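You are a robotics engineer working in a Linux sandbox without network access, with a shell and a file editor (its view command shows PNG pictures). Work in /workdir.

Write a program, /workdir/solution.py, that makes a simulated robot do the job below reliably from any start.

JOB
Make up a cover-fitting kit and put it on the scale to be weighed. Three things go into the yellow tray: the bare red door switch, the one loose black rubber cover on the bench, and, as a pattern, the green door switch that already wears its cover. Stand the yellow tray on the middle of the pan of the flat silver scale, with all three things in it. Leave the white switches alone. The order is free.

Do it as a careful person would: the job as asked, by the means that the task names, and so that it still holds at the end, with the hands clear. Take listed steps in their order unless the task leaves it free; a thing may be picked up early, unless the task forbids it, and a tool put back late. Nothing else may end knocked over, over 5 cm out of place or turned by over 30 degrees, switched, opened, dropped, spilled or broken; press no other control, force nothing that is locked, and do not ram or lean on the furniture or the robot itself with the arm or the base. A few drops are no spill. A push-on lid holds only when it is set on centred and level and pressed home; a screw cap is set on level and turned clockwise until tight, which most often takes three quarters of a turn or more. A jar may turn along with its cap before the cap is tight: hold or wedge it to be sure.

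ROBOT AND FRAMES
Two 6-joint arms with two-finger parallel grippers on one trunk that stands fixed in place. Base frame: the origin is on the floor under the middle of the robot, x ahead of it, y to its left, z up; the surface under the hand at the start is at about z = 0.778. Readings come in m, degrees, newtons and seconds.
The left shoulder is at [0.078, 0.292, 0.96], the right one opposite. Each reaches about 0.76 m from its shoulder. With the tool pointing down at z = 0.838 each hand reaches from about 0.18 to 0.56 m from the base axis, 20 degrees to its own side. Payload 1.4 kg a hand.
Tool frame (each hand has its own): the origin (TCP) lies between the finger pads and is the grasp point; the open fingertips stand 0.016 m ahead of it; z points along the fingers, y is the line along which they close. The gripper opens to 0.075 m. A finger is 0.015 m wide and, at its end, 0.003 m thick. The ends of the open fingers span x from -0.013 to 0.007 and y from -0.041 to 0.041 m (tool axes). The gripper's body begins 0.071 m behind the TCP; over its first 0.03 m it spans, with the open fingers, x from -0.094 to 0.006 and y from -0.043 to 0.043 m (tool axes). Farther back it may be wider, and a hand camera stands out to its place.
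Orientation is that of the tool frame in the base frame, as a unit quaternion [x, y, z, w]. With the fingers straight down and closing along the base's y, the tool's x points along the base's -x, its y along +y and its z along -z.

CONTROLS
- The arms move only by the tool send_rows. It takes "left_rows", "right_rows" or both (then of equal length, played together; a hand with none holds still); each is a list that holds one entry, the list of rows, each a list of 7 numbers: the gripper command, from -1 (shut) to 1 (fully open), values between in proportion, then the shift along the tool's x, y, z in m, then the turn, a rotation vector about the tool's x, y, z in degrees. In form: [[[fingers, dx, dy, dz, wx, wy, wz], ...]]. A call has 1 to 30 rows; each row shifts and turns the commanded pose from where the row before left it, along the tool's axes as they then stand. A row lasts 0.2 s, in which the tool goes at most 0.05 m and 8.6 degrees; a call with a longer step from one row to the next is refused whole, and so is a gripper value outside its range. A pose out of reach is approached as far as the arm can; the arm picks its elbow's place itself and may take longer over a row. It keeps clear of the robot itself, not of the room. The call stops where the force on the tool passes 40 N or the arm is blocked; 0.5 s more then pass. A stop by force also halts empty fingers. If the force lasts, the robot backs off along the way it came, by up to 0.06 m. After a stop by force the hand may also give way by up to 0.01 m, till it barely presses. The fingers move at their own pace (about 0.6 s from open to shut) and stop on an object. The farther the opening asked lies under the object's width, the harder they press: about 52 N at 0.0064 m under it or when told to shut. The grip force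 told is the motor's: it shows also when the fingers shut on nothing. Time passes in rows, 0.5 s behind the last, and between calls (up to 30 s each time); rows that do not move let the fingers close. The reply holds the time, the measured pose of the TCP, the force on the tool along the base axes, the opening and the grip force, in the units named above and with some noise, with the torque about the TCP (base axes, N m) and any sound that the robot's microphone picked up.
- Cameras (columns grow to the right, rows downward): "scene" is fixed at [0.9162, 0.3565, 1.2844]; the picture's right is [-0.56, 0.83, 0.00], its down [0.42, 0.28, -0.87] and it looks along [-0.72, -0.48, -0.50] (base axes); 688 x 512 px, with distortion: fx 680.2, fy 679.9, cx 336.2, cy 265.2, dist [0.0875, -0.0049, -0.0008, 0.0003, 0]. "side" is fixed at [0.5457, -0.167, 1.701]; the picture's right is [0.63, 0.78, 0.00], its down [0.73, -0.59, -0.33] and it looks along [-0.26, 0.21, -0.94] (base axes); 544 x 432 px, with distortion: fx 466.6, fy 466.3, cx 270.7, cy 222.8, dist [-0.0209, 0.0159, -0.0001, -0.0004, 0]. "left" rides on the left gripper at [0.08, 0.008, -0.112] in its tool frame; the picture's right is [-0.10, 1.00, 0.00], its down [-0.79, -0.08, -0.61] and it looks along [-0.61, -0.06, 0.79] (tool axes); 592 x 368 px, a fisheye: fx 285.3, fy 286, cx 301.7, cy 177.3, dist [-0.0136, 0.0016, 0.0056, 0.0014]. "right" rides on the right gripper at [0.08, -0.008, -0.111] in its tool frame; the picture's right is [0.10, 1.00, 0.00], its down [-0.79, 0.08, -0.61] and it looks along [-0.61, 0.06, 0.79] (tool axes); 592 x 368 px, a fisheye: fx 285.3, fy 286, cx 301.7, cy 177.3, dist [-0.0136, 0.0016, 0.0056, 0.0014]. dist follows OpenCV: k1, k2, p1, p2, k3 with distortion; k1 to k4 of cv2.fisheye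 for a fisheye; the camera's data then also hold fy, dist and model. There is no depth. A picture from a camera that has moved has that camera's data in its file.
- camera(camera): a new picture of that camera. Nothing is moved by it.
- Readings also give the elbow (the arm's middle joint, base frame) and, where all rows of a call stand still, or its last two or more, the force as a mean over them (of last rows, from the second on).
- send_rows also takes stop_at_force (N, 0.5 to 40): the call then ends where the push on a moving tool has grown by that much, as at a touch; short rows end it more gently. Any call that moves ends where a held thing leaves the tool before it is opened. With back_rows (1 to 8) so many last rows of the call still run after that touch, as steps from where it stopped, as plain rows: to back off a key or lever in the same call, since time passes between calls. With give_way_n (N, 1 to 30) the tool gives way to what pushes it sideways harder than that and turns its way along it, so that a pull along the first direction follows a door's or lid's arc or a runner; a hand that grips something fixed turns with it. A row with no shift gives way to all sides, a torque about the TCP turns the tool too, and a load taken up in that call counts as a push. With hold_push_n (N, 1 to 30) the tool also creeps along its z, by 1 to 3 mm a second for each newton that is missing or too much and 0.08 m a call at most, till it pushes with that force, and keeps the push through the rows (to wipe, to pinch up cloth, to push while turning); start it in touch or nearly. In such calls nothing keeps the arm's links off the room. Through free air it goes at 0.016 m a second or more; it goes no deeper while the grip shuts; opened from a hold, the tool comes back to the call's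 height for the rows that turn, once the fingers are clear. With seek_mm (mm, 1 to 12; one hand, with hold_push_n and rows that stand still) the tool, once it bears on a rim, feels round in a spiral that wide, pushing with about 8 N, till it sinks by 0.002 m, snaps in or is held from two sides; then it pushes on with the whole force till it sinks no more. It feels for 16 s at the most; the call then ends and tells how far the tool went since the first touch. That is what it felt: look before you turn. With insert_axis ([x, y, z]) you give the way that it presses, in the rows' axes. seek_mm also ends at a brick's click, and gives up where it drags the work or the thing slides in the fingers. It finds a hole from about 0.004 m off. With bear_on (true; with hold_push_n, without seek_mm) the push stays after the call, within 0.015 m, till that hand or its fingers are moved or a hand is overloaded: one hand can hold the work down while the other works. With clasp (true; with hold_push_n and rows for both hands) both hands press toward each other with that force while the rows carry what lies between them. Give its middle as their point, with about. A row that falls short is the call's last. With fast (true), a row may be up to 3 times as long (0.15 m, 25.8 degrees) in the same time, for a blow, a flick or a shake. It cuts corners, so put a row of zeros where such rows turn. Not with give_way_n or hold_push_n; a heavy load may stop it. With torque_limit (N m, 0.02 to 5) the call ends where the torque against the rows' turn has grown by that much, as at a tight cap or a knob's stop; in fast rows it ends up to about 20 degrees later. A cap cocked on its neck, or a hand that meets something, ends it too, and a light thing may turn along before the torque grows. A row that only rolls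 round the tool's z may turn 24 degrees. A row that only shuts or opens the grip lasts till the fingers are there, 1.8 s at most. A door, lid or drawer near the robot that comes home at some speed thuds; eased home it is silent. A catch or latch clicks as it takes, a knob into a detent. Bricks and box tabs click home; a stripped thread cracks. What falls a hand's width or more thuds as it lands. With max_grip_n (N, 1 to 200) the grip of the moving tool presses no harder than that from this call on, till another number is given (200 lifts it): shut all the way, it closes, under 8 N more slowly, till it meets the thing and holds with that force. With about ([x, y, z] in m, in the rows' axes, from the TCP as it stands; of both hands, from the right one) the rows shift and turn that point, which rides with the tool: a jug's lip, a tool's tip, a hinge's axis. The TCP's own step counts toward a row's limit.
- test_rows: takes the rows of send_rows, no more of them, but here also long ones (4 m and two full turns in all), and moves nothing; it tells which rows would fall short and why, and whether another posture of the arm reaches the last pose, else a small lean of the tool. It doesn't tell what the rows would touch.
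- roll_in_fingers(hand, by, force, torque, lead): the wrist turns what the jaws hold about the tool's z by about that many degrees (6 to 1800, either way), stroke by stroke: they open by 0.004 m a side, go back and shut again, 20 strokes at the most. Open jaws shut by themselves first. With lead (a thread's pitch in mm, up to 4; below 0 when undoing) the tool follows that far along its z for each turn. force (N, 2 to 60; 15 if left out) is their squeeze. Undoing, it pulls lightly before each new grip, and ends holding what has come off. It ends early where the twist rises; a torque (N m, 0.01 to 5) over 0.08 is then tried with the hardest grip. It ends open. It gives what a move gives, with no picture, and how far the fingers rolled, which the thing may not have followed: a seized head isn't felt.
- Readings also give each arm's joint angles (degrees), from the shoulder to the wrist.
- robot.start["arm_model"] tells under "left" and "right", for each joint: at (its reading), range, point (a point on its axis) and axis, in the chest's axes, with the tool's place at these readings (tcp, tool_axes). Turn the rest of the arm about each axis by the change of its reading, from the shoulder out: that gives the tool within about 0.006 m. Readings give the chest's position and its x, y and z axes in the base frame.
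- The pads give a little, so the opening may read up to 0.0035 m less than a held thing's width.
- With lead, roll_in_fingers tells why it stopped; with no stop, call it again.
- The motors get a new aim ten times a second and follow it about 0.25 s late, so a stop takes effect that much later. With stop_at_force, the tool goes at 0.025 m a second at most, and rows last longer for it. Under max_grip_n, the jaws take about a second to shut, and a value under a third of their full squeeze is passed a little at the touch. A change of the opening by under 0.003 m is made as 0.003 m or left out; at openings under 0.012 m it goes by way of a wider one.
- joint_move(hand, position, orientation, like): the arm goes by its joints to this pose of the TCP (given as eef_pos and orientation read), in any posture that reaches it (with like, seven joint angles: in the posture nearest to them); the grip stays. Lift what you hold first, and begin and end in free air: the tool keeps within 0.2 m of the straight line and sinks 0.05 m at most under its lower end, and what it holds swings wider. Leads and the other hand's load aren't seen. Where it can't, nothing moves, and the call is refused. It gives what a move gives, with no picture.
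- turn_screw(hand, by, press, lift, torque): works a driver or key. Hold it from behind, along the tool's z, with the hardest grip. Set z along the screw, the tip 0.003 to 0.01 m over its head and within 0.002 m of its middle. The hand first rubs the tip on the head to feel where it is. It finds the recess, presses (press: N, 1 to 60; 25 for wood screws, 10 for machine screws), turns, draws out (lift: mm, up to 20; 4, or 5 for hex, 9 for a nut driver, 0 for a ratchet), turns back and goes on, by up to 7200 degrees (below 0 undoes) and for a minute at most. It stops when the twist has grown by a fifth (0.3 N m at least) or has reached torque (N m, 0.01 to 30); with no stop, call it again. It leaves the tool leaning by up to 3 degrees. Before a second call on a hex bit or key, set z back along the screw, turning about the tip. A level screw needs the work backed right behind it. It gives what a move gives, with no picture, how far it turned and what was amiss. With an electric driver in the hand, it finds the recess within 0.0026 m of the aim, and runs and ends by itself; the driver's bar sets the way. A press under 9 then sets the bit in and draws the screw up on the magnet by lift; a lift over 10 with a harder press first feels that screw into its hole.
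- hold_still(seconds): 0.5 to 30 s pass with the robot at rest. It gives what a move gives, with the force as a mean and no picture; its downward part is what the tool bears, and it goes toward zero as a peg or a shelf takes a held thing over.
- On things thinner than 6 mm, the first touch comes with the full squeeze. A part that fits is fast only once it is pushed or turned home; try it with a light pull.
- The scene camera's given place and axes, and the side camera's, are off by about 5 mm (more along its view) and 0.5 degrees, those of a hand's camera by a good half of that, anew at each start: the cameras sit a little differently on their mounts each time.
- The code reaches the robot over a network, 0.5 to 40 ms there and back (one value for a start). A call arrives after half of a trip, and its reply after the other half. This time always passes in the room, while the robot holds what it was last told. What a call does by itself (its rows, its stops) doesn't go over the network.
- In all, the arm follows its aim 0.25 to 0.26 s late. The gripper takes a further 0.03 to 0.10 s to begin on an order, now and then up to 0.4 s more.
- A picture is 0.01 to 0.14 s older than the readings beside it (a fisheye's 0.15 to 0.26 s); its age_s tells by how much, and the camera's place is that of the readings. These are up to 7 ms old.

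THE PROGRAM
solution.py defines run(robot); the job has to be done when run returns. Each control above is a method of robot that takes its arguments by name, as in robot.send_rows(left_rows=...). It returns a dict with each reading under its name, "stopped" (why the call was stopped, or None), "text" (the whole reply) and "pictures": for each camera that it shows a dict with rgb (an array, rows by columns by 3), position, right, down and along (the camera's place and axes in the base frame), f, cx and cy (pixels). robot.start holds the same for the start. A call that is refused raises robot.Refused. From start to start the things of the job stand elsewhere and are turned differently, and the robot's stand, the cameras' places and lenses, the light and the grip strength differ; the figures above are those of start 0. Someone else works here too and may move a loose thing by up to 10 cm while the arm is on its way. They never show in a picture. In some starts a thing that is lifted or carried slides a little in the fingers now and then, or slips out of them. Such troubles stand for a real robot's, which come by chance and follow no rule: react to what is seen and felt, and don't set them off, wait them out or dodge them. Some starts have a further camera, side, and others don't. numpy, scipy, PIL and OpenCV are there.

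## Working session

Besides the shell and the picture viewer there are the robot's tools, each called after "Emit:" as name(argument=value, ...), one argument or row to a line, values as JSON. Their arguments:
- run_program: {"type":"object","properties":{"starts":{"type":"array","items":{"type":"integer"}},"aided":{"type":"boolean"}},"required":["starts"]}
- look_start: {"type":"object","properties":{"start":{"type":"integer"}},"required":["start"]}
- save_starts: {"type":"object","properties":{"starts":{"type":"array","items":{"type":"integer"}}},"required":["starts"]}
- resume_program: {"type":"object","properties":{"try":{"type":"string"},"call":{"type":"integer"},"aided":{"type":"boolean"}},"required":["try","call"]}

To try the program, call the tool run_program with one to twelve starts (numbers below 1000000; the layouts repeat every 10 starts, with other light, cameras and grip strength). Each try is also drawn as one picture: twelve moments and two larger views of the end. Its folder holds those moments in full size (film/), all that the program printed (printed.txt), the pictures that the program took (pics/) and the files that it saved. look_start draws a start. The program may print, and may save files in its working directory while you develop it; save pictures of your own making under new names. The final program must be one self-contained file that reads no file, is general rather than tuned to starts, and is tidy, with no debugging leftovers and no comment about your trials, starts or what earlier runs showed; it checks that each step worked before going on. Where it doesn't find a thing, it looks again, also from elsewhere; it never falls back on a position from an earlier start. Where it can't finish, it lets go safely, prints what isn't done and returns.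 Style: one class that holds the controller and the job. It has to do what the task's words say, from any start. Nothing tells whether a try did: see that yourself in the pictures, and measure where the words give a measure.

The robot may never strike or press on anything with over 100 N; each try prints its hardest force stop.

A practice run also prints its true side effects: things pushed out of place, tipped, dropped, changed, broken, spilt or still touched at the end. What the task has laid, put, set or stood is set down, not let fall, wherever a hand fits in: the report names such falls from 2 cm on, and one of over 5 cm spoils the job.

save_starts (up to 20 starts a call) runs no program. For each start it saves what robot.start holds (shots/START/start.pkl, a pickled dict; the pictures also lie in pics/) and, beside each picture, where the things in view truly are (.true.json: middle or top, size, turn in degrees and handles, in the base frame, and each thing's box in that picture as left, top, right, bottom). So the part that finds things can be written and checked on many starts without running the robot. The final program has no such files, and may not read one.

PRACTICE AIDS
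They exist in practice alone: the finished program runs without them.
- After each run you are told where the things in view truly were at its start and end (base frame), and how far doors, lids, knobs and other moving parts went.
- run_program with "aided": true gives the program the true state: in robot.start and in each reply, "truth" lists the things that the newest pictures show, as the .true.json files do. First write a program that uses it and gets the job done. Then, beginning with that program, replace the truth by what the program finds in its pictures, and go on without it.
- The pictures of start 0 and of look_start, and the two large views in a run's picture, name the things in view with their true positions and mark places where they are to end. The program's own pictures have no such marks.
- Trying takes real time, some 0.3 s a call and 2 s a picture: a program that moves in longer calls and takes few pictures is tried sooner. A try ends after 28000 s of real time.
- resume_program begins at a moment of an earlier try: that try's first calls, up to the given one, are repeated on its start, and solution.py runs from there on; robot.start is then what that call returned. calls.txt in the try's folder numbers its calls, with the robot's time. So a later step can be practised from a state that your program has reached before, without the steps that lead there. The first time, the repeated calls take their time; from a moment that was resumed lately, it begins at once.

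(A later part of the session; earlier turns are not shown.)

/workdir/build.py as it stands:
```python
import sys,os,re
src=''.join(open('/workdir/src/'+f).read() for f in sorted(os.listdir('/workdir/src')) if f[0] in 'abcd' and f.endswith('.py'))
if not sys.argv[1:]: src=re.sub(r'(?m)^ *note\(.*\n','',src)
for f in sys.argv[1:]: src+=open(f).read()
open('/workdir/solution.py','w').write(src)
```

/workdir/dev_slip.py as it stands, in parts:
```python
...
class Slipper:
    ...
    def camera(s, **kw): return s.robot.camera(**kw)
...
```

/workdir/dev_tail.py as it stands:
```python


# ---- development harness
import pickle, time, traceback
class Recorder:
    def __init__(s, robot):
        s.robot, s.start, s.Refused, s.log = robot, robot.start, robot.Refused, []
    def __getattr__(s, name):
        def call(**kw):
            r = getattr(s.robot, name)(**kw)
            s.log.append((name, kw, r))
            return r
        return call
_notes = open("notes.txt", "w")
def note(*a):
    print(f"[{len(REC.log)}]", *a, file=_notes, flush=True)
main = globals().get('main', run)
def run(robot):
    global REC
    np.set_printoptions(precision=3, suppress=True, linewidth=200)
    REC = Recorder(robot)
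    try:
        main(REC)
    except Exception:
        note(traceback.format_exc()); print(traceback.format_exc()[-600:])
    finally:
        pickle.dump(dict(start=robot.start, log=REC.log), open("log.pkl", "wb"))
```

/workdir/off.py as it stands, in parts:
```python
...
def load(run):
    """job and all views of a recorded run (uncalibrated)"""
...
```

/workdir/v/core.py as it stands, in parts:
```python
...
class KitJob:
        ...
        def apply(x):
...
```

View /workdir/v/m305.png

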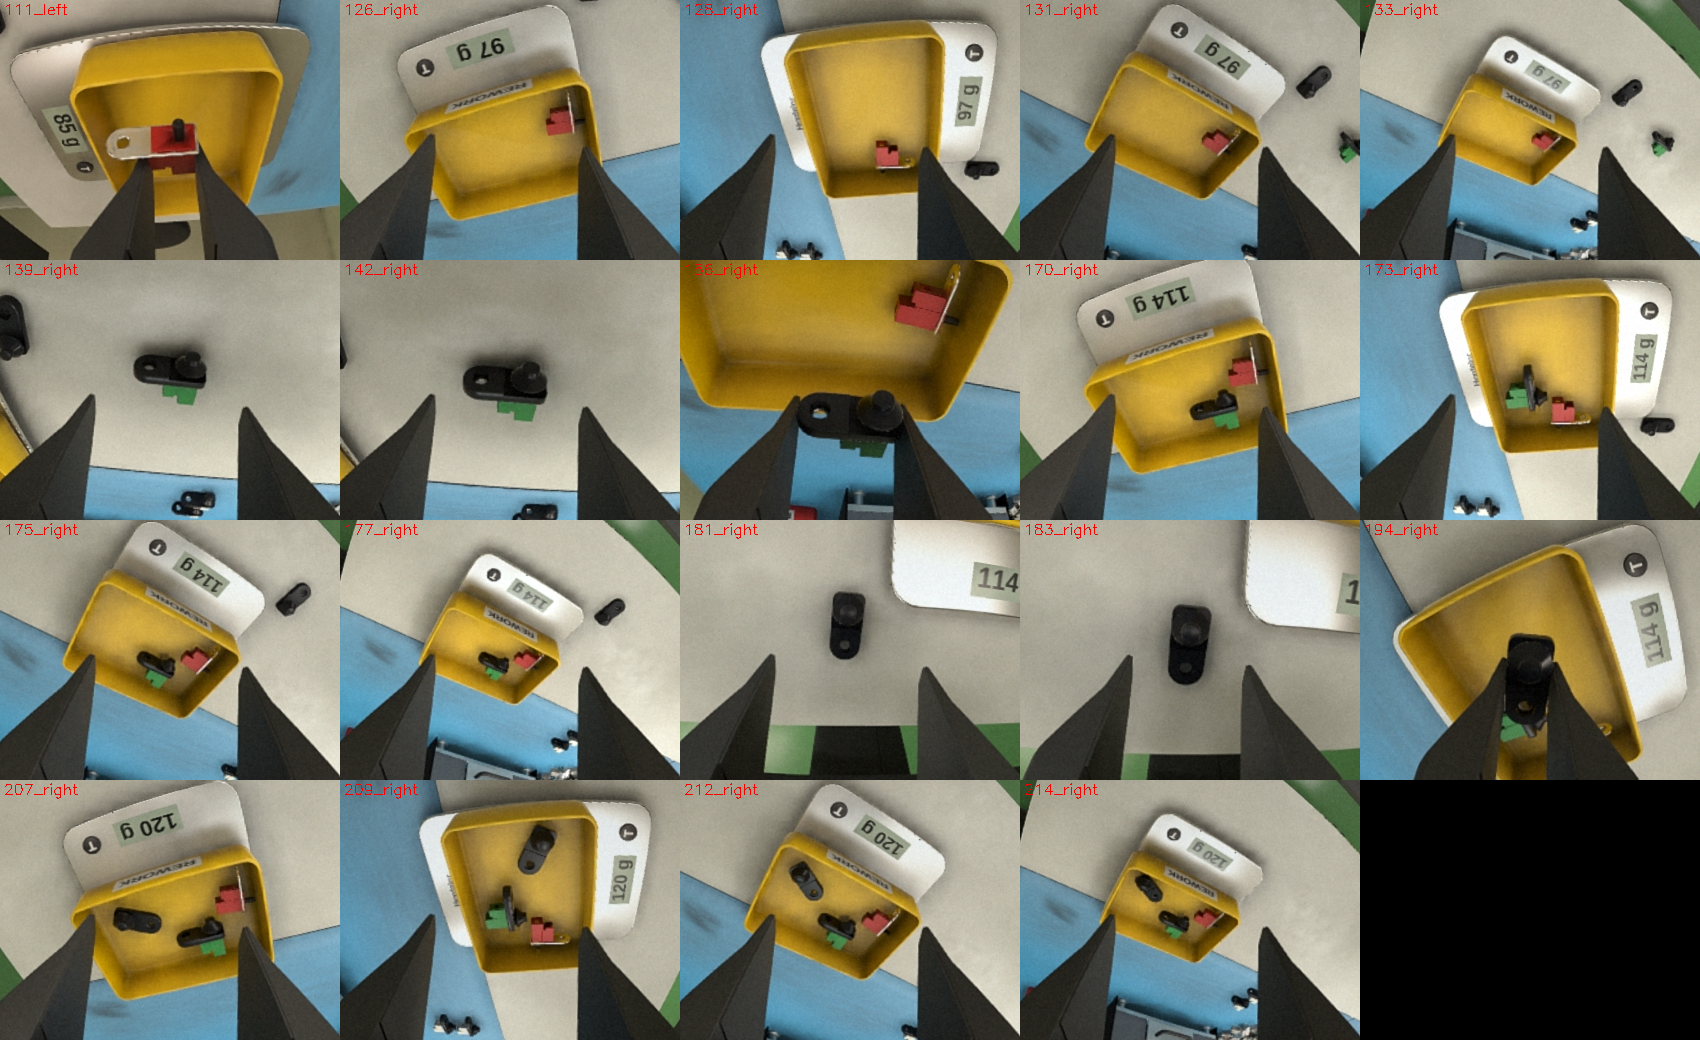

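```bash
cd /workdir && python build.py dev_tail.py && cat t16.py nt.sh tt.py q.py
```

```text
import re,glob,sys,numpy as np
np.set_printoptions(precision=1,suppress=True,linewidth=200)
num=lambda s:np.array([float(x) for x in re.findall(r'-?\d+\.\d*(?:e-\d+)?|-?\d+',s)])
rows=[]
for f in sorted(glob.glob('runs/0*/notes.txt')):
    if f[5:8]<sys.argv[1]: continue
    L=open(f).read().replace('np.float64','').splitlines();cur=None
    for l in L:
        m=re.match(r'\[\d+\] grasp (red switch|green switch|rubber cover) (\w+) (.*)',l)
        if m: n=num(m[3]);cur=dict(run=f[5:-10],name=m[1][:5],hand=m[2][0],p=n[:3],tilt=np.degrees(np.arccos(-n[5])),fits=[],moved=[])
        elif cur and ' fit ' in l and 'True' in l: cur['fits'].append(num(l.split('True')[1])[:2])
        elif cur and '  moved' in l: cur['moved'].append(num(l.split('moved')[1])[0])
        elif cur and ' left ' in l: cur['left']=num(l.split('left')[1])[:4]
        elif cur and ' shut ' in l: cur['w']=num(l.split('shut')[1])[0];rows.append(cur);cur=None
for name in sys.argv[2:]:
  for r in sorted([r for r in rows if r['name']==name],key=lambda r:r['p'][0]):
    print(r['run'],r['hand'],f"x{r['p'][0]:.3f} t{r['tilt']:.0f} w{r['w']*1000:.1f}",'moved',np.array(r['moved'])*1000,'d12',(r['fits'][-1]-r['fits'][-2])*1000 if len(r['fits'])>1 else None,'err',r['left'][1:]*1000)
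#!/bin/bash
# compact notes of a run
f=$(ls -d /workdir/runs/$1* | tail -1)
sed -e 's/array(//g; s/np.float64(\([^)]*\))/\1/g; s/\])/]/g; s/  */ /g; s/\([0-9]\.[0-9]\{4\}\)[0-9]*/\1/g' $f/notes.txt | cut -c1-${2:-260}
import sys,pickle,glob,numpy as np
D=pickle.load(open(sorted(glob.glob(f'/workdir/runs/{sys.argv[1]}*/log.pkl'))[-1],'rb'))
name=sys.argv[2];last=None
for k,(n,kw,r) in enumerate(D['log']):
    for t in r.get('truth') or []:
        if name in t['name']:
            m=np.array(t.get('centre',t.get('top')))
            if last is None or np.abs(m-last).max()>0.0012: print(k+1,n[:4],m,t.get('yaw'),t.get('tilt'),end=' | ');last=m
print()
import sys,pickle,glob,numpy as np
np.set_printoptions(precision=3,suppress=True,linewidth=200)
D=pickle.load(open(sorted(glob.glob(f'/workdir/runs/{sys.argv[1]}*/log.pkl'))[-1],'rb'))
for a in sys.argv[2:]:
    lo,hi=(map(int,a.split('-')) if '-' in a else (int(a),int(a)))
    for k in range(lo,hi+1):
        n,kw,r=D['log'][k-1]
        if n=='camera': print(k,'camera',kw);continue
        h='left' if 'left_rows' in kw else 'right'
        rows=np.array(kw.get(h+'_rows',[[[0]*7]])[0])
        print(k,h,len(rows),'sum',rows[:,1:].sum(0).round(4),{x:y for x,y in kw.items() if 'rows' not in x},'t',r['time_s'],'pos',r[h+'_eef_pos'],'F',r[h+'_ft_force'],'open',r[h+'_opening'],r['stopped'])
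```

Emit:
run_program(
  starts=[305],
  aided=true,
)

```text
start 305: the program ran to its end; ended at 269 s after 180 calls; force stops 0; side effects: none; picture: runs/014_start305/film.png
truly, at the start (base frame, m): red master switch middle [0.572, 0.096, 0.788], turned -90.0 degrees; yellow rework tray middle [0.44, 0.11, 0.8], turned -90.0 degrees; new rubber cover middle [0.301, 0.022, 0.786], turned 175.0 degrees; green master switch middle [0.341, 0.136, 0.789], turned -90.0 degrees; parts scale pan top [0.448, -0.09, 0.796], turned -90.0 degrees; cover's boot middle [0.315, 0.021, 0.796], slid to 0.0 (shut 0.0, open 0.004); rubber cover middle [0.324, 0.136, 0.789], turned -90.0 degrees; parts scale tare button middle [0.344, -0.145, 0.797], slid to -0.0 (shut 0.0, open 0.002); parts scale middle [0.43, -0.09, 0.787], turned -90.0 degrees; switch plunger middle [0.552, 0.11, 0.789], slid to 0.0 (shut 0.0, open 0.001); rubber cover middle [0.564, 0.201, 0.791], turned -90.0 degrees; covered door switch middle [0.581, 0.201, 0.791], turned -90.0 degrees; rubber cover middle [0.609, 0.193, 0.791], turned -90.0 degrees; covered door switch middle [0.626, 0.193, 0.791], turned -90.0 degrees
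truly, at the end (base frame, m): red master switch middle [0.445, -0.052, 0.808], turned -179.0 degrees; yellow rework tray middle [0.447, -0.094, 0.818], turned -90.0 degrees; new rubber cover middle [0.409, -0.118, 0.808], turned 90.0 degrees; green master switch middle [0.474, -0.116, 0.811], turned -89.0 degrees; parts scale pan top [0.448, -0.09, 0.796], turned -90.0 degrees; parts scale tare button middle [0.344, -0.145, 0.797], slid to -0.0 (shut 0.0, open 0.002); cover's boot middle [0.409, -0.132, 0.818], slid to 0.0 (shut 0.0, open 0.004); rubber cover middle [0.457, -0.117, 0.811], turned -89.0 degrees; parts scale middle [0.43, -0.09, 0.787], turned -90.0 degrees; switch plunger middle [0.458, -0.032, 0.809], slid to 0.0 (shut 0.0, open 0.001); bare door switch middle [0.555, 0.481, 0.798], turned -52.0 degrees; rubber cover middle [0.564, 0.201, 0.791], turned -90.0 degrees; bare door switch middle [0.599, 0.408, 0.788], turned -33.0 degrees; switch plunger middle [0.599, 0.431, 0.797], slid to 0.0 (shut 0.0, open 0.008); bare door switch middle [0.575, 0.498, 0.788], turned 169.0 degrees; covered door switch middle [0.581, 0.201, 0.791], turned -90.0 degrees
truly, parts that move: cover's boot slides from 0 (shut) to 4 (open) mm: 0 at the start, 0 to 0 on the way, 0 at the end; parts scale tare button slides from 0 (shut) to 2 (open) mm: -0 at the start, -0 to -0 on the way, -0 at the end; switch plunger slides from 0 (shut) to 1 (open) mm: 0 at the start, 0 to 0 on the way, 0 at the end; count reset button slides from 0 (shut) to 4 (open) mm: -0 at the start, -0 to -0 on the way, -0 at the end; start button slides from 0 (shut) to 4 (open) mm: -0 at the start, -0 to -0 on the way, -0 at the end; tester's air valve turns from 0 (shut) to 90 (open) degrees: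 90 at the start, 90 to 90 on the way, 90 at the end; switch plunger slides from 0 (shut) to 8 (open) mm: 0 at the start, 0 to 0.1 on the way, 0 at the end
The tray stands on the middle of the pan with all three things in it.
```

```bash
cd /workdir && ./nt.sh 014_start305 220 | grep -v 'button' | sed -n 1,45p; ls runs/014_start305/pics | grep left.png | tr '\n' ' '; sed -n 70,112p runs/013_start305/calls.txt | tr '\n' ';'; python - <<'EOF'
import cv2,glob,numpy as np
rows=[]
for run in ('013','014'):
    fs=sorted(glob.glob(f'/workdir/runs/{run}_start305/pics/*left.png'))[-3:]
    ims=[]
    for f in fs:
        im=cv2.resize(cv2.imread(f)[40:260,170:430],None,fx=2,fy=2,interpolation=cv2.INTER_CUBIC)
        cv2.putText(im,f.split('/')[-1][:-4],(3,14),0,0.5,(0,0,255),1)
        ims.append(im)
    rows.append(np.hstack(ims))
cv2.imwrite('/workdir/v/m305.png',np.vstack(rows))
EOF
```

```text
[34] calibration [0.439 0.113 0.773] [0, 1, 2, 3, 4, 5, 6, 7, 8, 9, 10, 11, 12, 13, 14, 15] 0.5710
[34] fit red switch [0.576 0.114 0.786] 0.79 False ([0.574, 0.102, 0.786], -90, 86)
[34] fit green switch [0.346 0.154 0.786] 0.84 False ([0.341, 0.139, 0.787], -88, 82)
[34] fit rubber cover [0.304 0.024 0.786] 0.93 False ([0.303, 0.024, 0.785], 176, 0)
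[34] fit rubber cover [0.328 0.142 0.786] 0.74 False ([0.325, 0.139, 0.788], -90, 81)
[34] fit rubber cover [ 0.34 -0.136 0.804] 0.25 False ([ 0.344, -0.132, 0.817], 101, 61)
[34] fit rubber cover [0.6 0.208 0.786] 0.79 False ([0.612, 0.2 , 0.788], -92, 81)
[34] fit rubber cover [0.576 0.212 0.786] 0.83 False ([0.567, 0.207, 0.788], -91, 81)
[34] fit rubber cover [0.62 0.204 0.786] 0.8 False ([0.612, 0.199, 0.788], -92, 81)
[34] fit rubber cover [0.64 0.406 0.786] 0.33 False ([0.659, 0.411, 0.786], 34, 45)
[34] fit rubber cover [0.694 0.356 0.786] 0.23 False ([0.699, 0.362, 0.785], 40, 22)
[34] fit rubber cover [0.744 0.364 0.786] 0.54 False ([0.76 , 0.371, 0.785], 29, 22)
[34] stock ('tray', ([0.442, 0.115, 0.779], 91, 0.6)) ('scale', ([ 0.432, -0.089, 0.778], 0, 0.0)) ('red switch', ([0.574, 0.102, 0.786], -90, 86.3)) ('green switch', ([0.341, 0.139, 0.787], -88, 82.4)) ('rubber cover', 
[34] grasp tray left [0.438 0.198 0.813] [ 0.249 0. -0.969] [-0.009 1. -0.002] 1.0
[38] moved 0.0997
[38] grasp tray left [0.442 0.298 0.814] [ 0.236 0.006 -0.972] [-0.013 1. 0.003] 1.0
[43] moved 0.0026
[46] moved 0.0009
[49] left 0.0012 [-0.007 0. 0.001] [-4.6, -0.3, 1.1]
[50] shut 0.0024
[53] in hand ([-0.002, 0. , 0.001], [ 0.136, 0.213, -0.025])
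[57] in hand ([ 0., -0., -0.], [-0.337, -0.12 , -0.515])
[62] left 0.0034 [-1.1, 1.3, 4.8]
[74] inspect [1.0, 1.0, 1.0, 1.0] [ 0.287 -0.155 1.034]
[74] stock ('tray', ([ 0.45 , -0.091, 0.795], 91, 0.4)) ('scale', ([ 0.433, -0.09 , 0.778], 0, 0.0)) ('red switch', ([0.574, 0.102, 0.786], -90, 86.3)) ('green switch', ([0.341, 0.139, 0.787], -88, 82.4)) ('rubber cover'
[74] grasp red switch left [0.561 0.102 0.795] [ 0.342 0. -0.94 ] [-0.001 1. 0. ] 1.0
[78] fit red switch [0.576 0.114 0.786] 0.83 True ([0.574, 0.103, 0.786], -90, 86)
[78] moved 0.0015
[80] fit red switch [0.576 0.116 0.786] 0.83 True ([0.574, 0.104, 0.786], -91, 86)
[80] moved 0.0009
[84] left 0.0019 [-0.002 -0. 0.002] [-7.9, 3.1, 1.1]
[85] shut 0.044 16.1
[87] place [ 0.45 -0.035 0.822] [ 0.003 -0.342 -0.94 ] [1. 0.009 0. ]
[89] tray moved 0.0018 0.044
[96] left -0.0003 [-0. -0. -0.] [-0.1, 0.9, 1.6] 0.044
[108] inspect [1.0, 1.0, 1.0, 1.0] [ 0.285 -0.154 1.034]
[108] fit red switch [ 0.458 -0.048 0.806] 0.81 True ([ 0.448, -0.048, 0.806], -180, 86)
[108] stock ('tray', ([ 0.451, -0.09 , 0.795], 91, 0.7)) ('scale', ([ 0.432, -0.089, 0.778], 0, 0.0)) ('red switch', ([ 0.448, -0.048, 0.806], -180, 86.3)) ('green switch', ([0.341, 0.139, 0.787], -88, 82.4)) ('rubber co
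[108] grasp green switch right [0.327 0.139 0.795] [ 0.342 0.01 -0.94 ] [-0.03 1. 0. ] 0.7
[112] fit green switch [0.358 0.152 0.786] 0.81 True ([0.342, 0.14 , 0.787], -89, 82)
[112] moved 0.0017
[115] fit green switch [0.364 0.15 0.786] 0.8 True ([0.346, 0.138, 0.787], -92, 82)
[115] moved 0.0049
[121] left 0.0023 [-0. 0.001 0.002] [-1.3, -0.6, 3.4]
[122] shut 0.0494 16.8
000_left.png 003_left.png 006_left.png 008_left.png 010_left.png 013_left.png 015_left.png 017_left.png 020_left.png 045_left.png 051_left.png 055_left.png 063_left.png 068_left.png 094_left.png 096_left.png 107_left.png 70 105.7 s camera;71 108.5 s send_rows;72 113.1 s send_rows;73 114.2 s send_rows;74 115.1 s send_rows;75 115.1 s camera;76 116.8 s send_rows;77 117.7 s send_rows;78 117.7 s camera;79 119.4 s send_rows;80 120.5 s send_rows;81 121.8 s send_rows;82 123.2 s send_rows;83 124.3 s send_rows;84 125.4 s send_rows;85 126.3 s send_rows;86 130.9 s send_rows;87 132.0 s send_rows;88 133.2 s send_rows;89 134.8 s send_rows;90 135.9 s send_rows;91 139.9 s send_rows;92 139.9 s camera;93 140.9 s send_rows;94 142.4 s send_rows;95 143.7 s send_rows;96 145.3 s send_rows;97 146.4 s send_rows;98 147.9 s send_rows;99 149.0 s send_rows;100 150.6 s send_rows;101 152.3 s send_rows;102 153.2 s send_rows;103 157.0 s send_rows;104 159.7 s send_rows;105 159.7 s camera;106 163.7 s send_rows;107 163.7 s camera;108 166.0 s send_rows;109 166.0 s camera;110 167.4 s send_rows;111 167.4 s camera;112 182.0 s send_rows;
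```

View /workdir/v/m305.png

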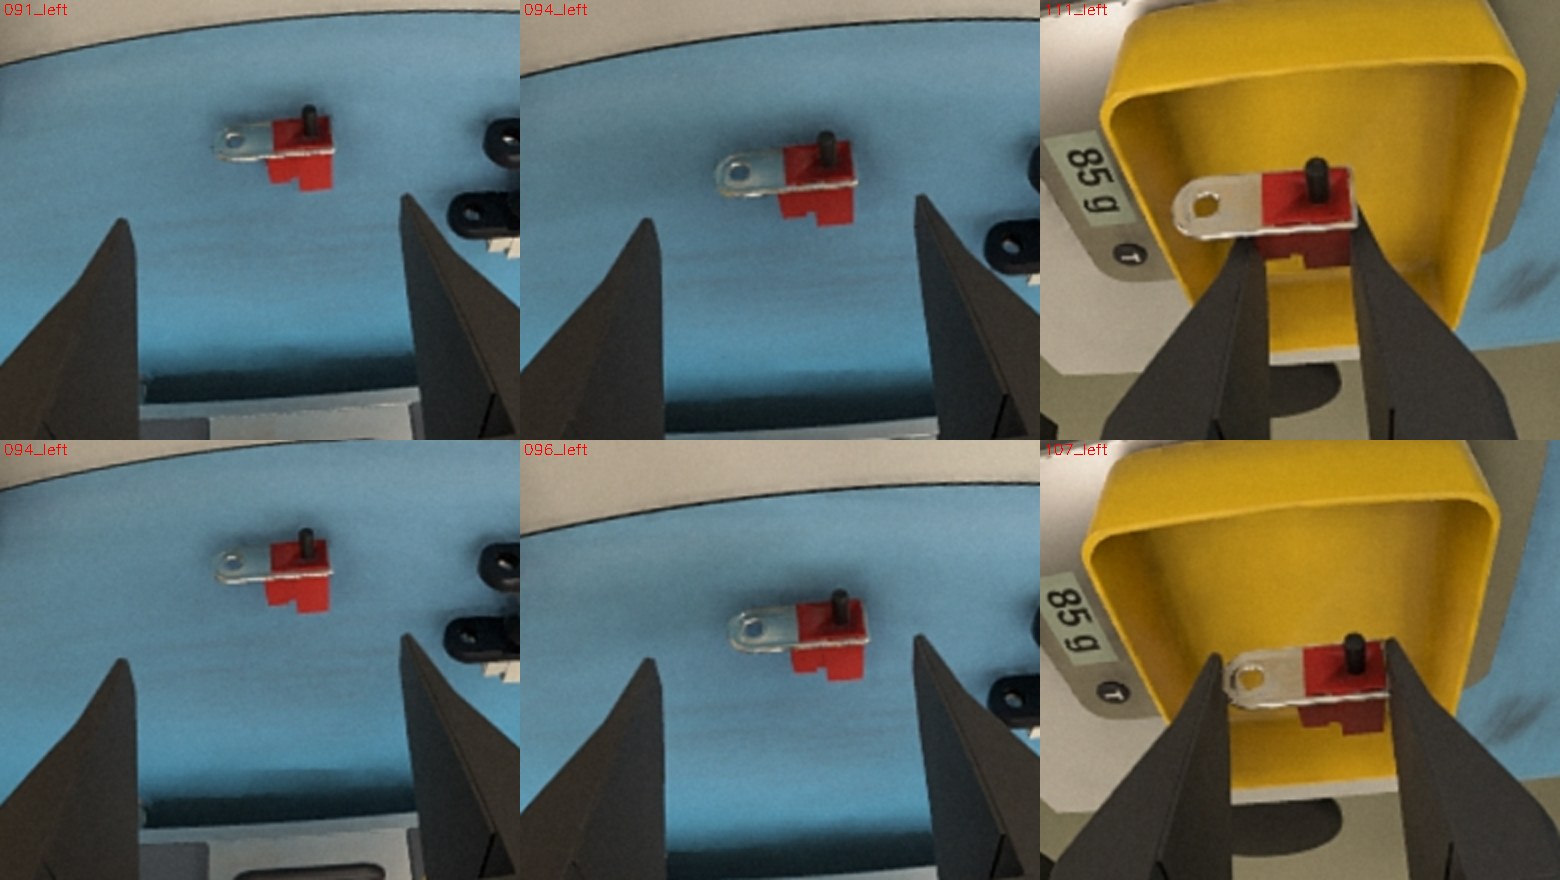

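```bash
cd /workdir && python q.py 014_start305 78-87 && cat > solution.py <<'EOF'
def run(robot):
    r = robot.start
    print({k: r[k] for k in ("time_s", "left_eef_pos", "left_orientation", "left_ft_force", "left_opening", "stopped")})
    r = robot.camera(camera="left")
    print([(t["name"], t.get("centre"), t.get("yaw")) for t in r.get("truth") or [] if "red" in t["name"][:4]])
EOF
cat runs/013_start305/pics/094_left.json | head -c 400; echo; cat runs/014_start305/pics/096_left.json | head -c 400
```

```text
78 camera {'camera': 'left'}
79 left 4 sum [ 0.003  0.002  0.036 -0.309  0.26   0.098] {} t 117.0 pos [0.543, 0.0929, 0.8297] F [-4.5, 2.0, 1.0] open 0.0705 None
80 camera {'camera': 'left'}
81 left 4 sum [-0.004  0.003  0.01   0.316 -0.239  0.938] {'stop_at_force': 22} t 118.6 pos [0.5499, 0.0984, 0.8205] F [-6.6, 3.0, 0.0] open 0.0705 None
82 left 4 sum [-0.001 -0.003  0.011  0.68  -0.372  0.407] {'stop_at_force': 22} t 120.0 pos [0.5568, 0.0954, 0.812] F [-3.7, 1.4, 0.2] open 0.0705 None
83 left 4 sum [ 0.003  0.     0.01   0.158  0.56  -0.085] {'stop_at_force': 22} t 121.3 pos [0.5569, 0.0954, 0.8003] F [-6.0, 3.4, 0.7] open 0.0705 None
84 left 3 sum [-0.001  0.     0.004  0.209 -0.009 -0.326] {'stop_at_force': 22} t 122.4 pos [0.5576, 0.0952, 0.7989] F [-7.9, 3.1, 1.1] open 0.0705 None
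85 left 4 sum [0. 0. 0. 0. 0. 0.] {'max_grip_n': 20} t 125.5 pos [0.5604, 0.0958, 0.7989] F [-2.8, 1.3, 2.2] open 0.044 None
86 left 7 sum [-0.029  0.    -0.078 -0.    -0.002  0.   ] {} t 127.5 pos [0.5577, 0.0978, 0.8676] F [-5.2, 2.7, -2.7] open 0.044 None
87 left 3 sum [ 0.01   0.005 -0.018 -0.005 -0.     0.001] {} t 128.6 pos [0.5441, 0.104, 0.8824] F [6.8, -3.3, 0.8] open 0.044 None
{"position": [0.4348, 0.1131, 0.9065], "right": [0.1586, 0.9868, 0.0317], "down": [0.5107, -0.1094, 0.8528], "along": [0.8451, -0.119, -0.5213], "f": 285.3, "cx": 301.7, "cy": 177.3, "fy": 286.0, "dist": [-0.0136, 0.0016, 0.0056, 0.0014], "model": "fisheye", "age_s": 0.226}
{"position": [0.4289, 0.1078, 0.9067], "right": [0.1463, 0.9886, 0.034], "down": [0.5233, -0.1065, 0.8455], "along": [0.8394, -0.1059, -0.533], "f": 285.3, "cx": 301.7, "cy": 177.3, "fy": 286.0, "dist": [-0.0136, 0.0016, 0.0056, 0.0014], "model": "fisheye", "age_s": 0.208}
```

Emit:
resume_program(
  try="013_start305",
  call=85,
  aided=true,
)

```text
start 305: the program ran to its end; ended at 126 s after 1 calls; force stops 0; side effects: none; picture: runs/015_start305/film.png
truly, at the start (base frame, m): red master switch middle [0.572, 0.096, 0.788], turned -90.0 degrees; yellow rework tray middle [0.44, 0.11, 0.8], turned -90.0 degrees; new rubber cover middle [0.301, 0.022, 0.786], turned 175.0 degrees; green master switch middle [0.341, 0.136, 0.789], turned -90.0 degrees; parts scale pan top [0.448, -0.09, 0.796], turned -90.0 degrees; cover's boot middle [0.315, 0.021, 0.796], slid to 0.0 (shut 0.0, open 0.004); rubber cover middle [0.324, 0.136, 0.789], turned -90.0 degrees; parts scale tare button middle [0.344, -0.145, 0.797], slid to -0.0 (shut 0.0, open 0.002); parts scale middle [0.43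, -0.09, 0.787], turned -90.0 degrees; switch plunger middle [0.552, 0.11, 0.789], slid to 0.0 (shut 0.0, open 0.001); rubber cover middle [0.564, 0.201, 0.791], turned -90.0 degrees; covered door switch middle [0.581, 0.201, 0.791], turned -90.0 degrees; rubber cover middle [0.609, 0.193, 0.791], turned -90.0 degrees; covered door switch middle [0.626, 0.193, 0.791], turned -90.0 degrees
truly, at the end (base frame, m): red master switch middle [0.572, 0.096, 0.788], turned -90.0 degrees; yellow rework tray middle [0.442, -0.093, 0.818], turned -89.0 degrees; new rubber cover middle [0.301, 0.022, 0.786], turned 175.0 degrees; green master switch middle [0.341, 0.136, 0.789], turned -90.0 degrees; parts scale pan top [0.448, -0.09, 0.796], turned -90.0 degrees; switch plunger middle [0.552, 0.11, 0.789], slid to 0.0 (shut 0.0, open 0.001); rubber cover middle [0.564, 0.201, 0.791], turned -90.0 degrees; covered door switch middle [0.581, 0.201, 0.791], turned -90.0 degrees; rubber cover middle [0.609, 0.193, 0.791], turned -90.0 degrees; cover's boot middle [0.599, 0.207, 0.791], slid to 0.0 (shut 0.0, open 0.004); cover's boot middle [0.554, 0.215, 0.791], slid to 0.0 (shut 0.0, open 0.004); covered door switch middle [0.626, 0.193, 0.791], turned -90.0 degrees; parts scale middle [0.43, -0.09, 0.787], turned -90.0 degrees; rubber cover middle [0.324, 0.136, 0.789], turned -90.0 degrees; cover's boot middle [0.314, 0.15, 0.789], slid to 0.0 (shut 0.0, open 0.004); cover's boot middle [0.315, 0.021, 0.796], slid to 0.0 (shut 0.0, open 0.004)
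truly, parts that move: cover's boot slides from 0 (shut) to 4 (open) mm: 0 at the start, 0 to 0 on the way, 0 at the end; parts scale tare button slides from 0 (shut) to 2 (open) mm: -0 at the start, -0 to -0 on the way, -0 at the end; switch plunger slides from 0 (shut) to 1 (open) mm: 0 at the start, 0 to 0 on the way, 0 at the end; count reset button slides from 0 (shut) to 4 (open) mm: -0 at the start, -0 to -0 on the way, -0 at the end; start button slides from 0 (shut) to 4 (open) mm: -0 at the start, -0 to -0 on the way, -0 at the end; tester's air valve turns from 0 (shut) to 90 (open) degrees: 90 at the start, 90 to 90 on the way, 90 at the end; tester's power switch turns from 0 (shut) to 90 (open) degrees: 90 at the start, 90 to 90 on the way, 90 at the end; switch plunger slides from 0 (shut) to 8 (open) mm: 0 at the start, 0 to 0 on the way, 0 at the end
{'time_s': 126.3, 'left_eef_pos': [0.5585, 0.0956, 0.7983], 'left_orientation': [0.026, 0.985, -0.004, 0.171], 'left_ft_force': [-8.4, 2.9, 4.7], 'left_opening': 0.0716, 'stopped': None}
[('red master switch', [0.572, 0.096, 0.788], -90.0)]
```

Emit:
resume_program(
  try="013_start305",
  call=86,
  aided=true,
)

```text
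start 305: the program ran to its end; ended at 131 s after 1 calls; force stops 0; side effects: master is still touched; picture: runs/016_start305/film.png
truly, at the start (base frame, m): red master switch middle [0.572, 0.096, 0.788], turned -90.0 degrees; yellow rework tray middle [0.44, 0.11, 0.8], turned -90.0 degrees; new rubber cover middle [0.301, 0.022, 0.786], turned 175.0 degrees; green master switch middle [0.341, 0.136, 0.789], turned -90.0 degrees; parts scale pan top [0.448, -0.09, 0.796], turned -90.0 degrees; cover's boot middle [0.315, 0.021, 0.796], slid to 0.0 (shut 0.0, open 0.004); rubber cover middle [0.324, 0.136, 0.789], turned -90.0 degrees; parts scale tare button middle [0.344, -0.145, 0.797], slid to -0.0 (shut 0.0, open 0.002); parts scale middle [0.43, -0.09, 0.787], turned -90.0 degrees; switch plunger middle [0.552, 0.11, 0.789], slid to 0.0 (shut 0.0, open 0.001); rubber cover middle [0.564, 0.201, 0.791], turned -90.0 degrees; covered door switch middle [0.581, 0.201, 0.791], turned -90.0 degrees; rubber cover middle [0.609, 0.193, 0.791], turned -90.0 degrees; covered door switch middle [0.626, 0.193, 0.791], turned -90.0 degrees
truly, at the end (base frame, m): red master switch middle [0.572, 0.087, 0.788], turned -91.0 degrees; yellow rework tray middle [0.442, -0.093, 0.818], turned -89.0 degrees; new rubber cover middle [0.301, 0.022, 0.786], turned 175.0 degrees; green master switch middle [0.341, 0.136, 0.789], turned -90.0 degrees; parts scale pan top [0.448, -0.09, 0.796], turned -90.0 degrees; switch plunger middle [0.553, 0.101, 0.789], slid to 0.0 (shut 0.0, open 0.001); rubber cover middle [0.609, 0.193, 0.791], turned -90.0 degrees; rubber cover middle [0.564, 0.201, 0.791], turned -90.0 degrees; covered door switch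 middle [0.581, 0.201, 0.791], turned -90.0 degrees; covered door switch middle [0.626, 0.193, 0.791], turned -90.0 degrees; cover's boot middle [0.599, 0.207, 0.791], slid to 0.0 (shut 0.0, open 0.004); cover's boot middle [0.554, 0.215, 0.791], slid to 0.0 (shut 0.0, open 0.004); parts scale middle [0.43, -0.09, 0.787], turned -90.0 degrees; rubber cover middle [0.324, 0.136, 0.789], turned -90.0 degrees; count reset button middle [0.765, 0.065, 0.968], slid to -0.0 (shut 0.0, open 0.004); start button middle [0.765, 0.135, 0.968], slid to -0.0 (shut 0.0, open 0.004)
truly, parts that move: cover's boot slides from 0 (shut) to 4 (open) mm: 0 at the start, 0 to 0 on the way, 0 at the end; parts scale tare button slides from 0 (shut) to 2 (open) mm: -0 at the start, -0 to -0 on the way, -0 at the end; switch plunger slides from 0 (shut) to 1 (open) mm: 0 at the start, 0 to 0 on the way, 0 at the end; count reset button slides from 0 (shut) to 4 (open) mm: -0 at the start, -0 to -0 on the way, -0 at the end; start button slides from 0 (shut) to 4 (open) mm: -0 at the start, -0 to -0 on the way, -0 at the end
{'time_s': 130.9, 'left_eef_pos': [0.5742, 0.0939, 0.7988], 'left_orientation': [0.027, 0.979, -0.006, 0.2], 'left_ft_force': [3.3, -1.1, 4.4], 'left_opening': 0.0232, 'stopped': None}
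[('red master switch', [0.572, 0.087, 0.788], -91.0)]
```

```bash
cd /workdir && cat > t18.py <<'EOF'
import sys,pickle,glob,numpy as np
np.set_printoptions(precision=1,suppress=True,linewidth=200)
rows=[]
for f in sorted(glob.glob('runs/0*/log.pkl')):
    if f[5:8]<sys.argv[1]: continue
    L=pickle.load(open(f,'rb'))['log']
    for k,(n,kw,r) in enumerate(L):
        if 'max_grip_n' in kw:
            h='left' if 'left_rows' in kw else 'right'
            p=L[k-1][2]
            d=(np.array(r[h+'_eef_pos'])-p[h+'_eef_pos'])*1000
            rows.append((np.linalg.norm(d),f[5:-8],k+1,h[0],kw['max_grip_n'],np.array(p[h+'_eef_pos']).round(3).tolist(),d,p[h+'_ft_force'],r[h+'_ft_force'],r[h+'_opening'],round(r['time_s']-p['time_s'],1),np.array(r[h+'_joint angles'])-p[h+'_joint angles']))
pickle.dump(rows,open('v/shuts.pkl','wb'))
rows.sort(key=lambda r:-r[0])
print(len(rows),np.percentile([r[0] for r in rows],[25,50,75,90,95,100]))
for r in rows[:22]: print(*r[1:])
EOF
python t18.py 005
```

```text
154 [0.7 1.3 2.1 3.1 4.8 8.2]
008_start12 153 r 20 [0.325, 0.085, 0.802] [2.4 7.8 0.3] [-2.2, -5.3, 5.3] [-2.7, -3.4, 4.0] 0.0214 3.1 [ 0.   0.2  0.  -0.3 -1.8 -0.5  0.3]
010_start106 276 r 20 [0.305, 0.147, 0.796] [-6.5 -1.8 -0.3] [1.0, -1.5, 2.6] [0.6, 0.5, 3.0] 0.0218 3.4 [ 0.2 -0.2  0.   0.5  0.5 -1.  -0.1]
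011_start224 115 l 20 [0.558, 0.045, 0.799] [ 6.2 -0.3  0.1] [1.4, -1.4, 5.9] [2.8, -1.9, 5.3] 0.0441 3.1 [-0.1  0.1  0.   0.  -1.5  0.6 -0.2]
007_start7 111 r 20 [0.329, 0.078, 0.796] [ 3.6  4.9 -0.7] [0.8, 0.9, 3.8] [-3.5, -2.6, 2.6] 0.0493 3.5 [ 0.   0.3  0.  -0.4 -1.1  0.1  0.3]
009_start45 116 r 20 [0.325, 0.134, 0.801] [ 3.3  4.6 -0.4] [-1.6, -1.1, 5.0] [-1.4, -1.0, 2.3] 0.0494 3.1 [ 0.   0.1  0.   0.1 -1.4  0.2  0. ]
008_start3 84 l 20 [0.56, 0.049, 0.794] [ 5.4 -0.1 -0.1] [-8.4, 4.9, 3.9] [-6.5, 3.8, 2.5] 0.044 3.2 [-0.2  0.3  0.  -0.2 -1.   0.4 -0.1]
005_start0 178 r 20 [0.273, 0.056, 0.798] [-4.1 -3.3 -0.5] [2.7, 3.0, 5.3] [-1.4, -3.0, 4.1] 0.022 2.8 [ 0.2 -0.1  0.   0.4  0.6 -0.1  0.5]
008_start12 83 l 20 [0.61, 0.044, 0.801] [ 4.7 -1.1  0.2] [-9.0, 4.1, 3.3] [-1.3, -0.5, 3.0] 0.0442 3.2 [-0.1  0.7  0.  -1.2 -0.4  0.2 -0.1]
008_start9 88 l 20 [0.611, 0.04, 0.804] [3.9 2.8 0. ] [-3.9, 0.5, 2.7] [-3.1, 1.9, 3.6] 0.044 3.3 [-0.3  0.3  0.  -0.4 -0.3  0.2 -0.4]
005_start0 76 l 20 [0.552, 0.045, 0.799] [ 4.6 -0.9  0.5] [-8.2, 3.1, 1.5] [-4.3, 1.8, 1.8] 0.0441 2.7 [-0.1  0.3  0.  -0.6 -0.6  0.   0. ]
007_start6 173 r 20 [0.298, 0.138, 0.796] [1.3 4.1 0.1] [-2.1, -7.4, 2.7] [-5.6, -8.0, 1.3] 0.0221 5.1 [ 0.2  0.1  0.  -0.1 -1.   0.2  0.2]
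014_start305 122 r 20 [0.332, 0.138, 0.8] [ 3.8  0.4 -0.1] [-1.3, -0.6, 3.4] [-0.7, -1.4, 3.6] 0.0494 3.7 [-0.4  0.6  0.  -1.1  0.3  0.  -0.4]
007_start4 82 l 20 [0.56, 0.044, 0.8] [ 3.5  1.2 -0.3] [-7.4, 3.5, 1.6] [-3.4, 1.4, 2.1] 0.044 3.1 [-0.1  0.5  0.  -0.8  0.   0.5  0. ]
010_start105 171 r 20 [0.331, 0.137, 0.8] [1.8 2.7 0.2] [-2.5, -4.4, 6.0] [-2.8, -4.9, 3.9] 0.0493 3.1 [ 0.1  0.6  0.  -1.1  0.2  0.2 -0.1]
010_start100 44 r 200 [0.452, -0.01, 0.81] [-0.8 -0.8 -2.9] [-1.3, 0.3, 1.6] [-4.3, -2.6, 0.0] 0.0024 1.5 [-0.1  0.5  0.  -0.4  0.5 -0.2 -0.1]
010_start106 238 r 20 [0.327, 0.074, 0.796] [ 1.6  2.6 -0.3] [-4.4, -4.5, 2.0] [-3.3, -3.8, 2.7] 0.0495 3.1 [-0.1  0.5  0.  -1.   0.2 -0.2  0.1]
011_start202 83 l 20 [0.612, 0.042, 0.801] [2.8 1.1 0.2] [-0.9, -0.8, 3.7] [4.6, -3.4, 3.3] 0.0442 3.4 [-0.1 -0.2  0.   0.7 -1.2  0.3 -0.1]
011_start209 168 r 20 [0.375, 0.088, 0.797] [2.7 1.3 0. ] [-4.9, -5.1, 3.0] [1.7, 4.1, 2.6] 0.0493 2.9 [-0.1  0.3  0.  -0.6 -0.2  0.2 -0.1]
010_start100 312 r 200 [0.458, -0.011, 0.813] [-0.9 -1.1 -2.5] [-1.1, -0.1, 1.4] [-5.0, -3.2, 0.4] 0.0024 1.5 [ 0.   0.6  0.  -0.3  0.5  0.1  0. ]
010_start105 133 l 20 [0.501, 0.09, 0.798] [-0.9  1.3 -2.4] [-1.0, 0.9, 1.6] [-4.8, 2.3, 0.9] 0.0443 3.1 [-0.1  0.3  0.   0.   0.1  0.1  0. ]
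014_start305 85 l 20 [0.558, 0.095, 0.799] [2.8 0.6 0. ] [-7.9, 3.1, 1.1] [-2.8, 1.3, 2.2] 0.044 3.1 [-0.1  0.4  0.  -0.8  0.1  0.1 -0.1]
007_start5 45 l 200 [0.449, 0.222, 0.813] [-1.5  0.5 -2.3] [0.2, -0.6, 2.2] [-3.0, 0.2, 0.8] 0.0024 1.5 [0.  0.3 0.  0.  0.2 0.  0. ]
```

```bash
cd /workdir && cat > t19.py <<'EOF'
import sys,pickle,glob,numpy as np
from scipy.spatial.transform import Rotation as R
np.set_printoptions(precision=1,suppress=True,linewidth=200)
rows=pickle.load(open('v/shuts.pkl','rb'))
a=np.array([(r[7][2],np.hypot(*r[6][:2])) for r in rows if r[4]==20])
for lo,hi in ((-9,1),(1,2),(2,3),(3,4),(4,5),(5,20)):
    m=(a[:,0]>=lo)&(a[:,0]<hi); print(lo,hi,m.sum(),np.percentile(a[m,1],[50,90,100]) if m.any() else '')
out=[];free=[];up=[]
for f in sorted(glob.glob('runs/0*/log.pkl')):
    if f[5:8]<'005': continue
    L=pickle.load(open(f,'rb'))['log']
    for k,(n,kw,r) in enumerate(L):
        if n!='send_rows' or k==0: continue
        h='left' if 'left_rows' in kw else 'right'
        p=L[k-1][2]
        c=R.from_quat(p[h+'_orientation']).apply(np.array(kw[h+'_rows'][0])[:,1:4].sum(0))*1000
        d=(np.array(r[h+'_eef_pos'])-p[h+'_eef_pos'])*1000
        dF=np.array(r[h+'_ft_force'])-p[h+'_ft_force']
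        if 'stop_at_force' in kw and not r['stopped']:
            if c[2]<-1.8 and d[2]>-0.6 and r[h+'_ft_force'][2]>3: out.append((c[2],d[2],dF[2],r[h+'_ft_force'][2],r[h+'_eef_pos'][0]))
            if d[2]<-8: free.append(r[h+'_ft_force'][2])
        elif c[2]>40 and abs(c[0])+abs(c[1])<15: up.append((r[h+'_ft_force'][2],c[2]-d[2]))
out=np.array(out);print(len(out));print(np.percentile(out[:,2]/(out[:,1]-out[:,0]),[10,25,50,75,90]).round(2).tolist())
print('free down Fz',np.percentile(free,[1,10,50,90,99]),'up Fz, shortfall',np.percentile(up,[10,50,90],axis=0))
EOF
python t19.py
```

```text
-9 1 13 [1.1 2.1 2.7]
1 2 27 [1.4 2.8 4.7]
2 3 29 [1.2 3.3 6.7]
3 4 21 [1.6 4.8 6.1]
4 5 7 [1.2 2.1 2.4]
5 20 7 [5.3 7.  8.2]Traceback (most recent call last):
  File "/workdir/t19.py", line 16, in <module>
    c=R.from_quat(p[h+'_orientation']).apply(np.array(kw[h+'_rows'][0])[:,1:4].sum(0))*1000
                  ~^^^^^^^^^^^^^^^^^^
KeyError: 'left_orientation'
```

```bash
cd /workdir && sed -i "s/        p=L\[k-1\]\[2\]$/        p=next(x[2] for x in L[k-1::-1] if h+'_orientation' in x[2])/" t19.py && python t19.py
```

```text
-9 1 13 [1.1 2.1 2.7]
1 2 27 [1.4 2.8 4.7]
2 3 29 [1.2 3.3 6.7]
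3 4 21 [1.6 4.8 6.1]
4 5 7 [1.2 2.1 2.4]
5 20 7 [5.3 7.  8.2]
89
[0.09, 0.36, 0.52, 0.73, 1.03]
free down Fz [-1.1  0.   1.   2.   2.4] up Fz, shortfall [[-2.9  8.9]
 [-2.1 13.7]
 [-1.1 19.6]]
```

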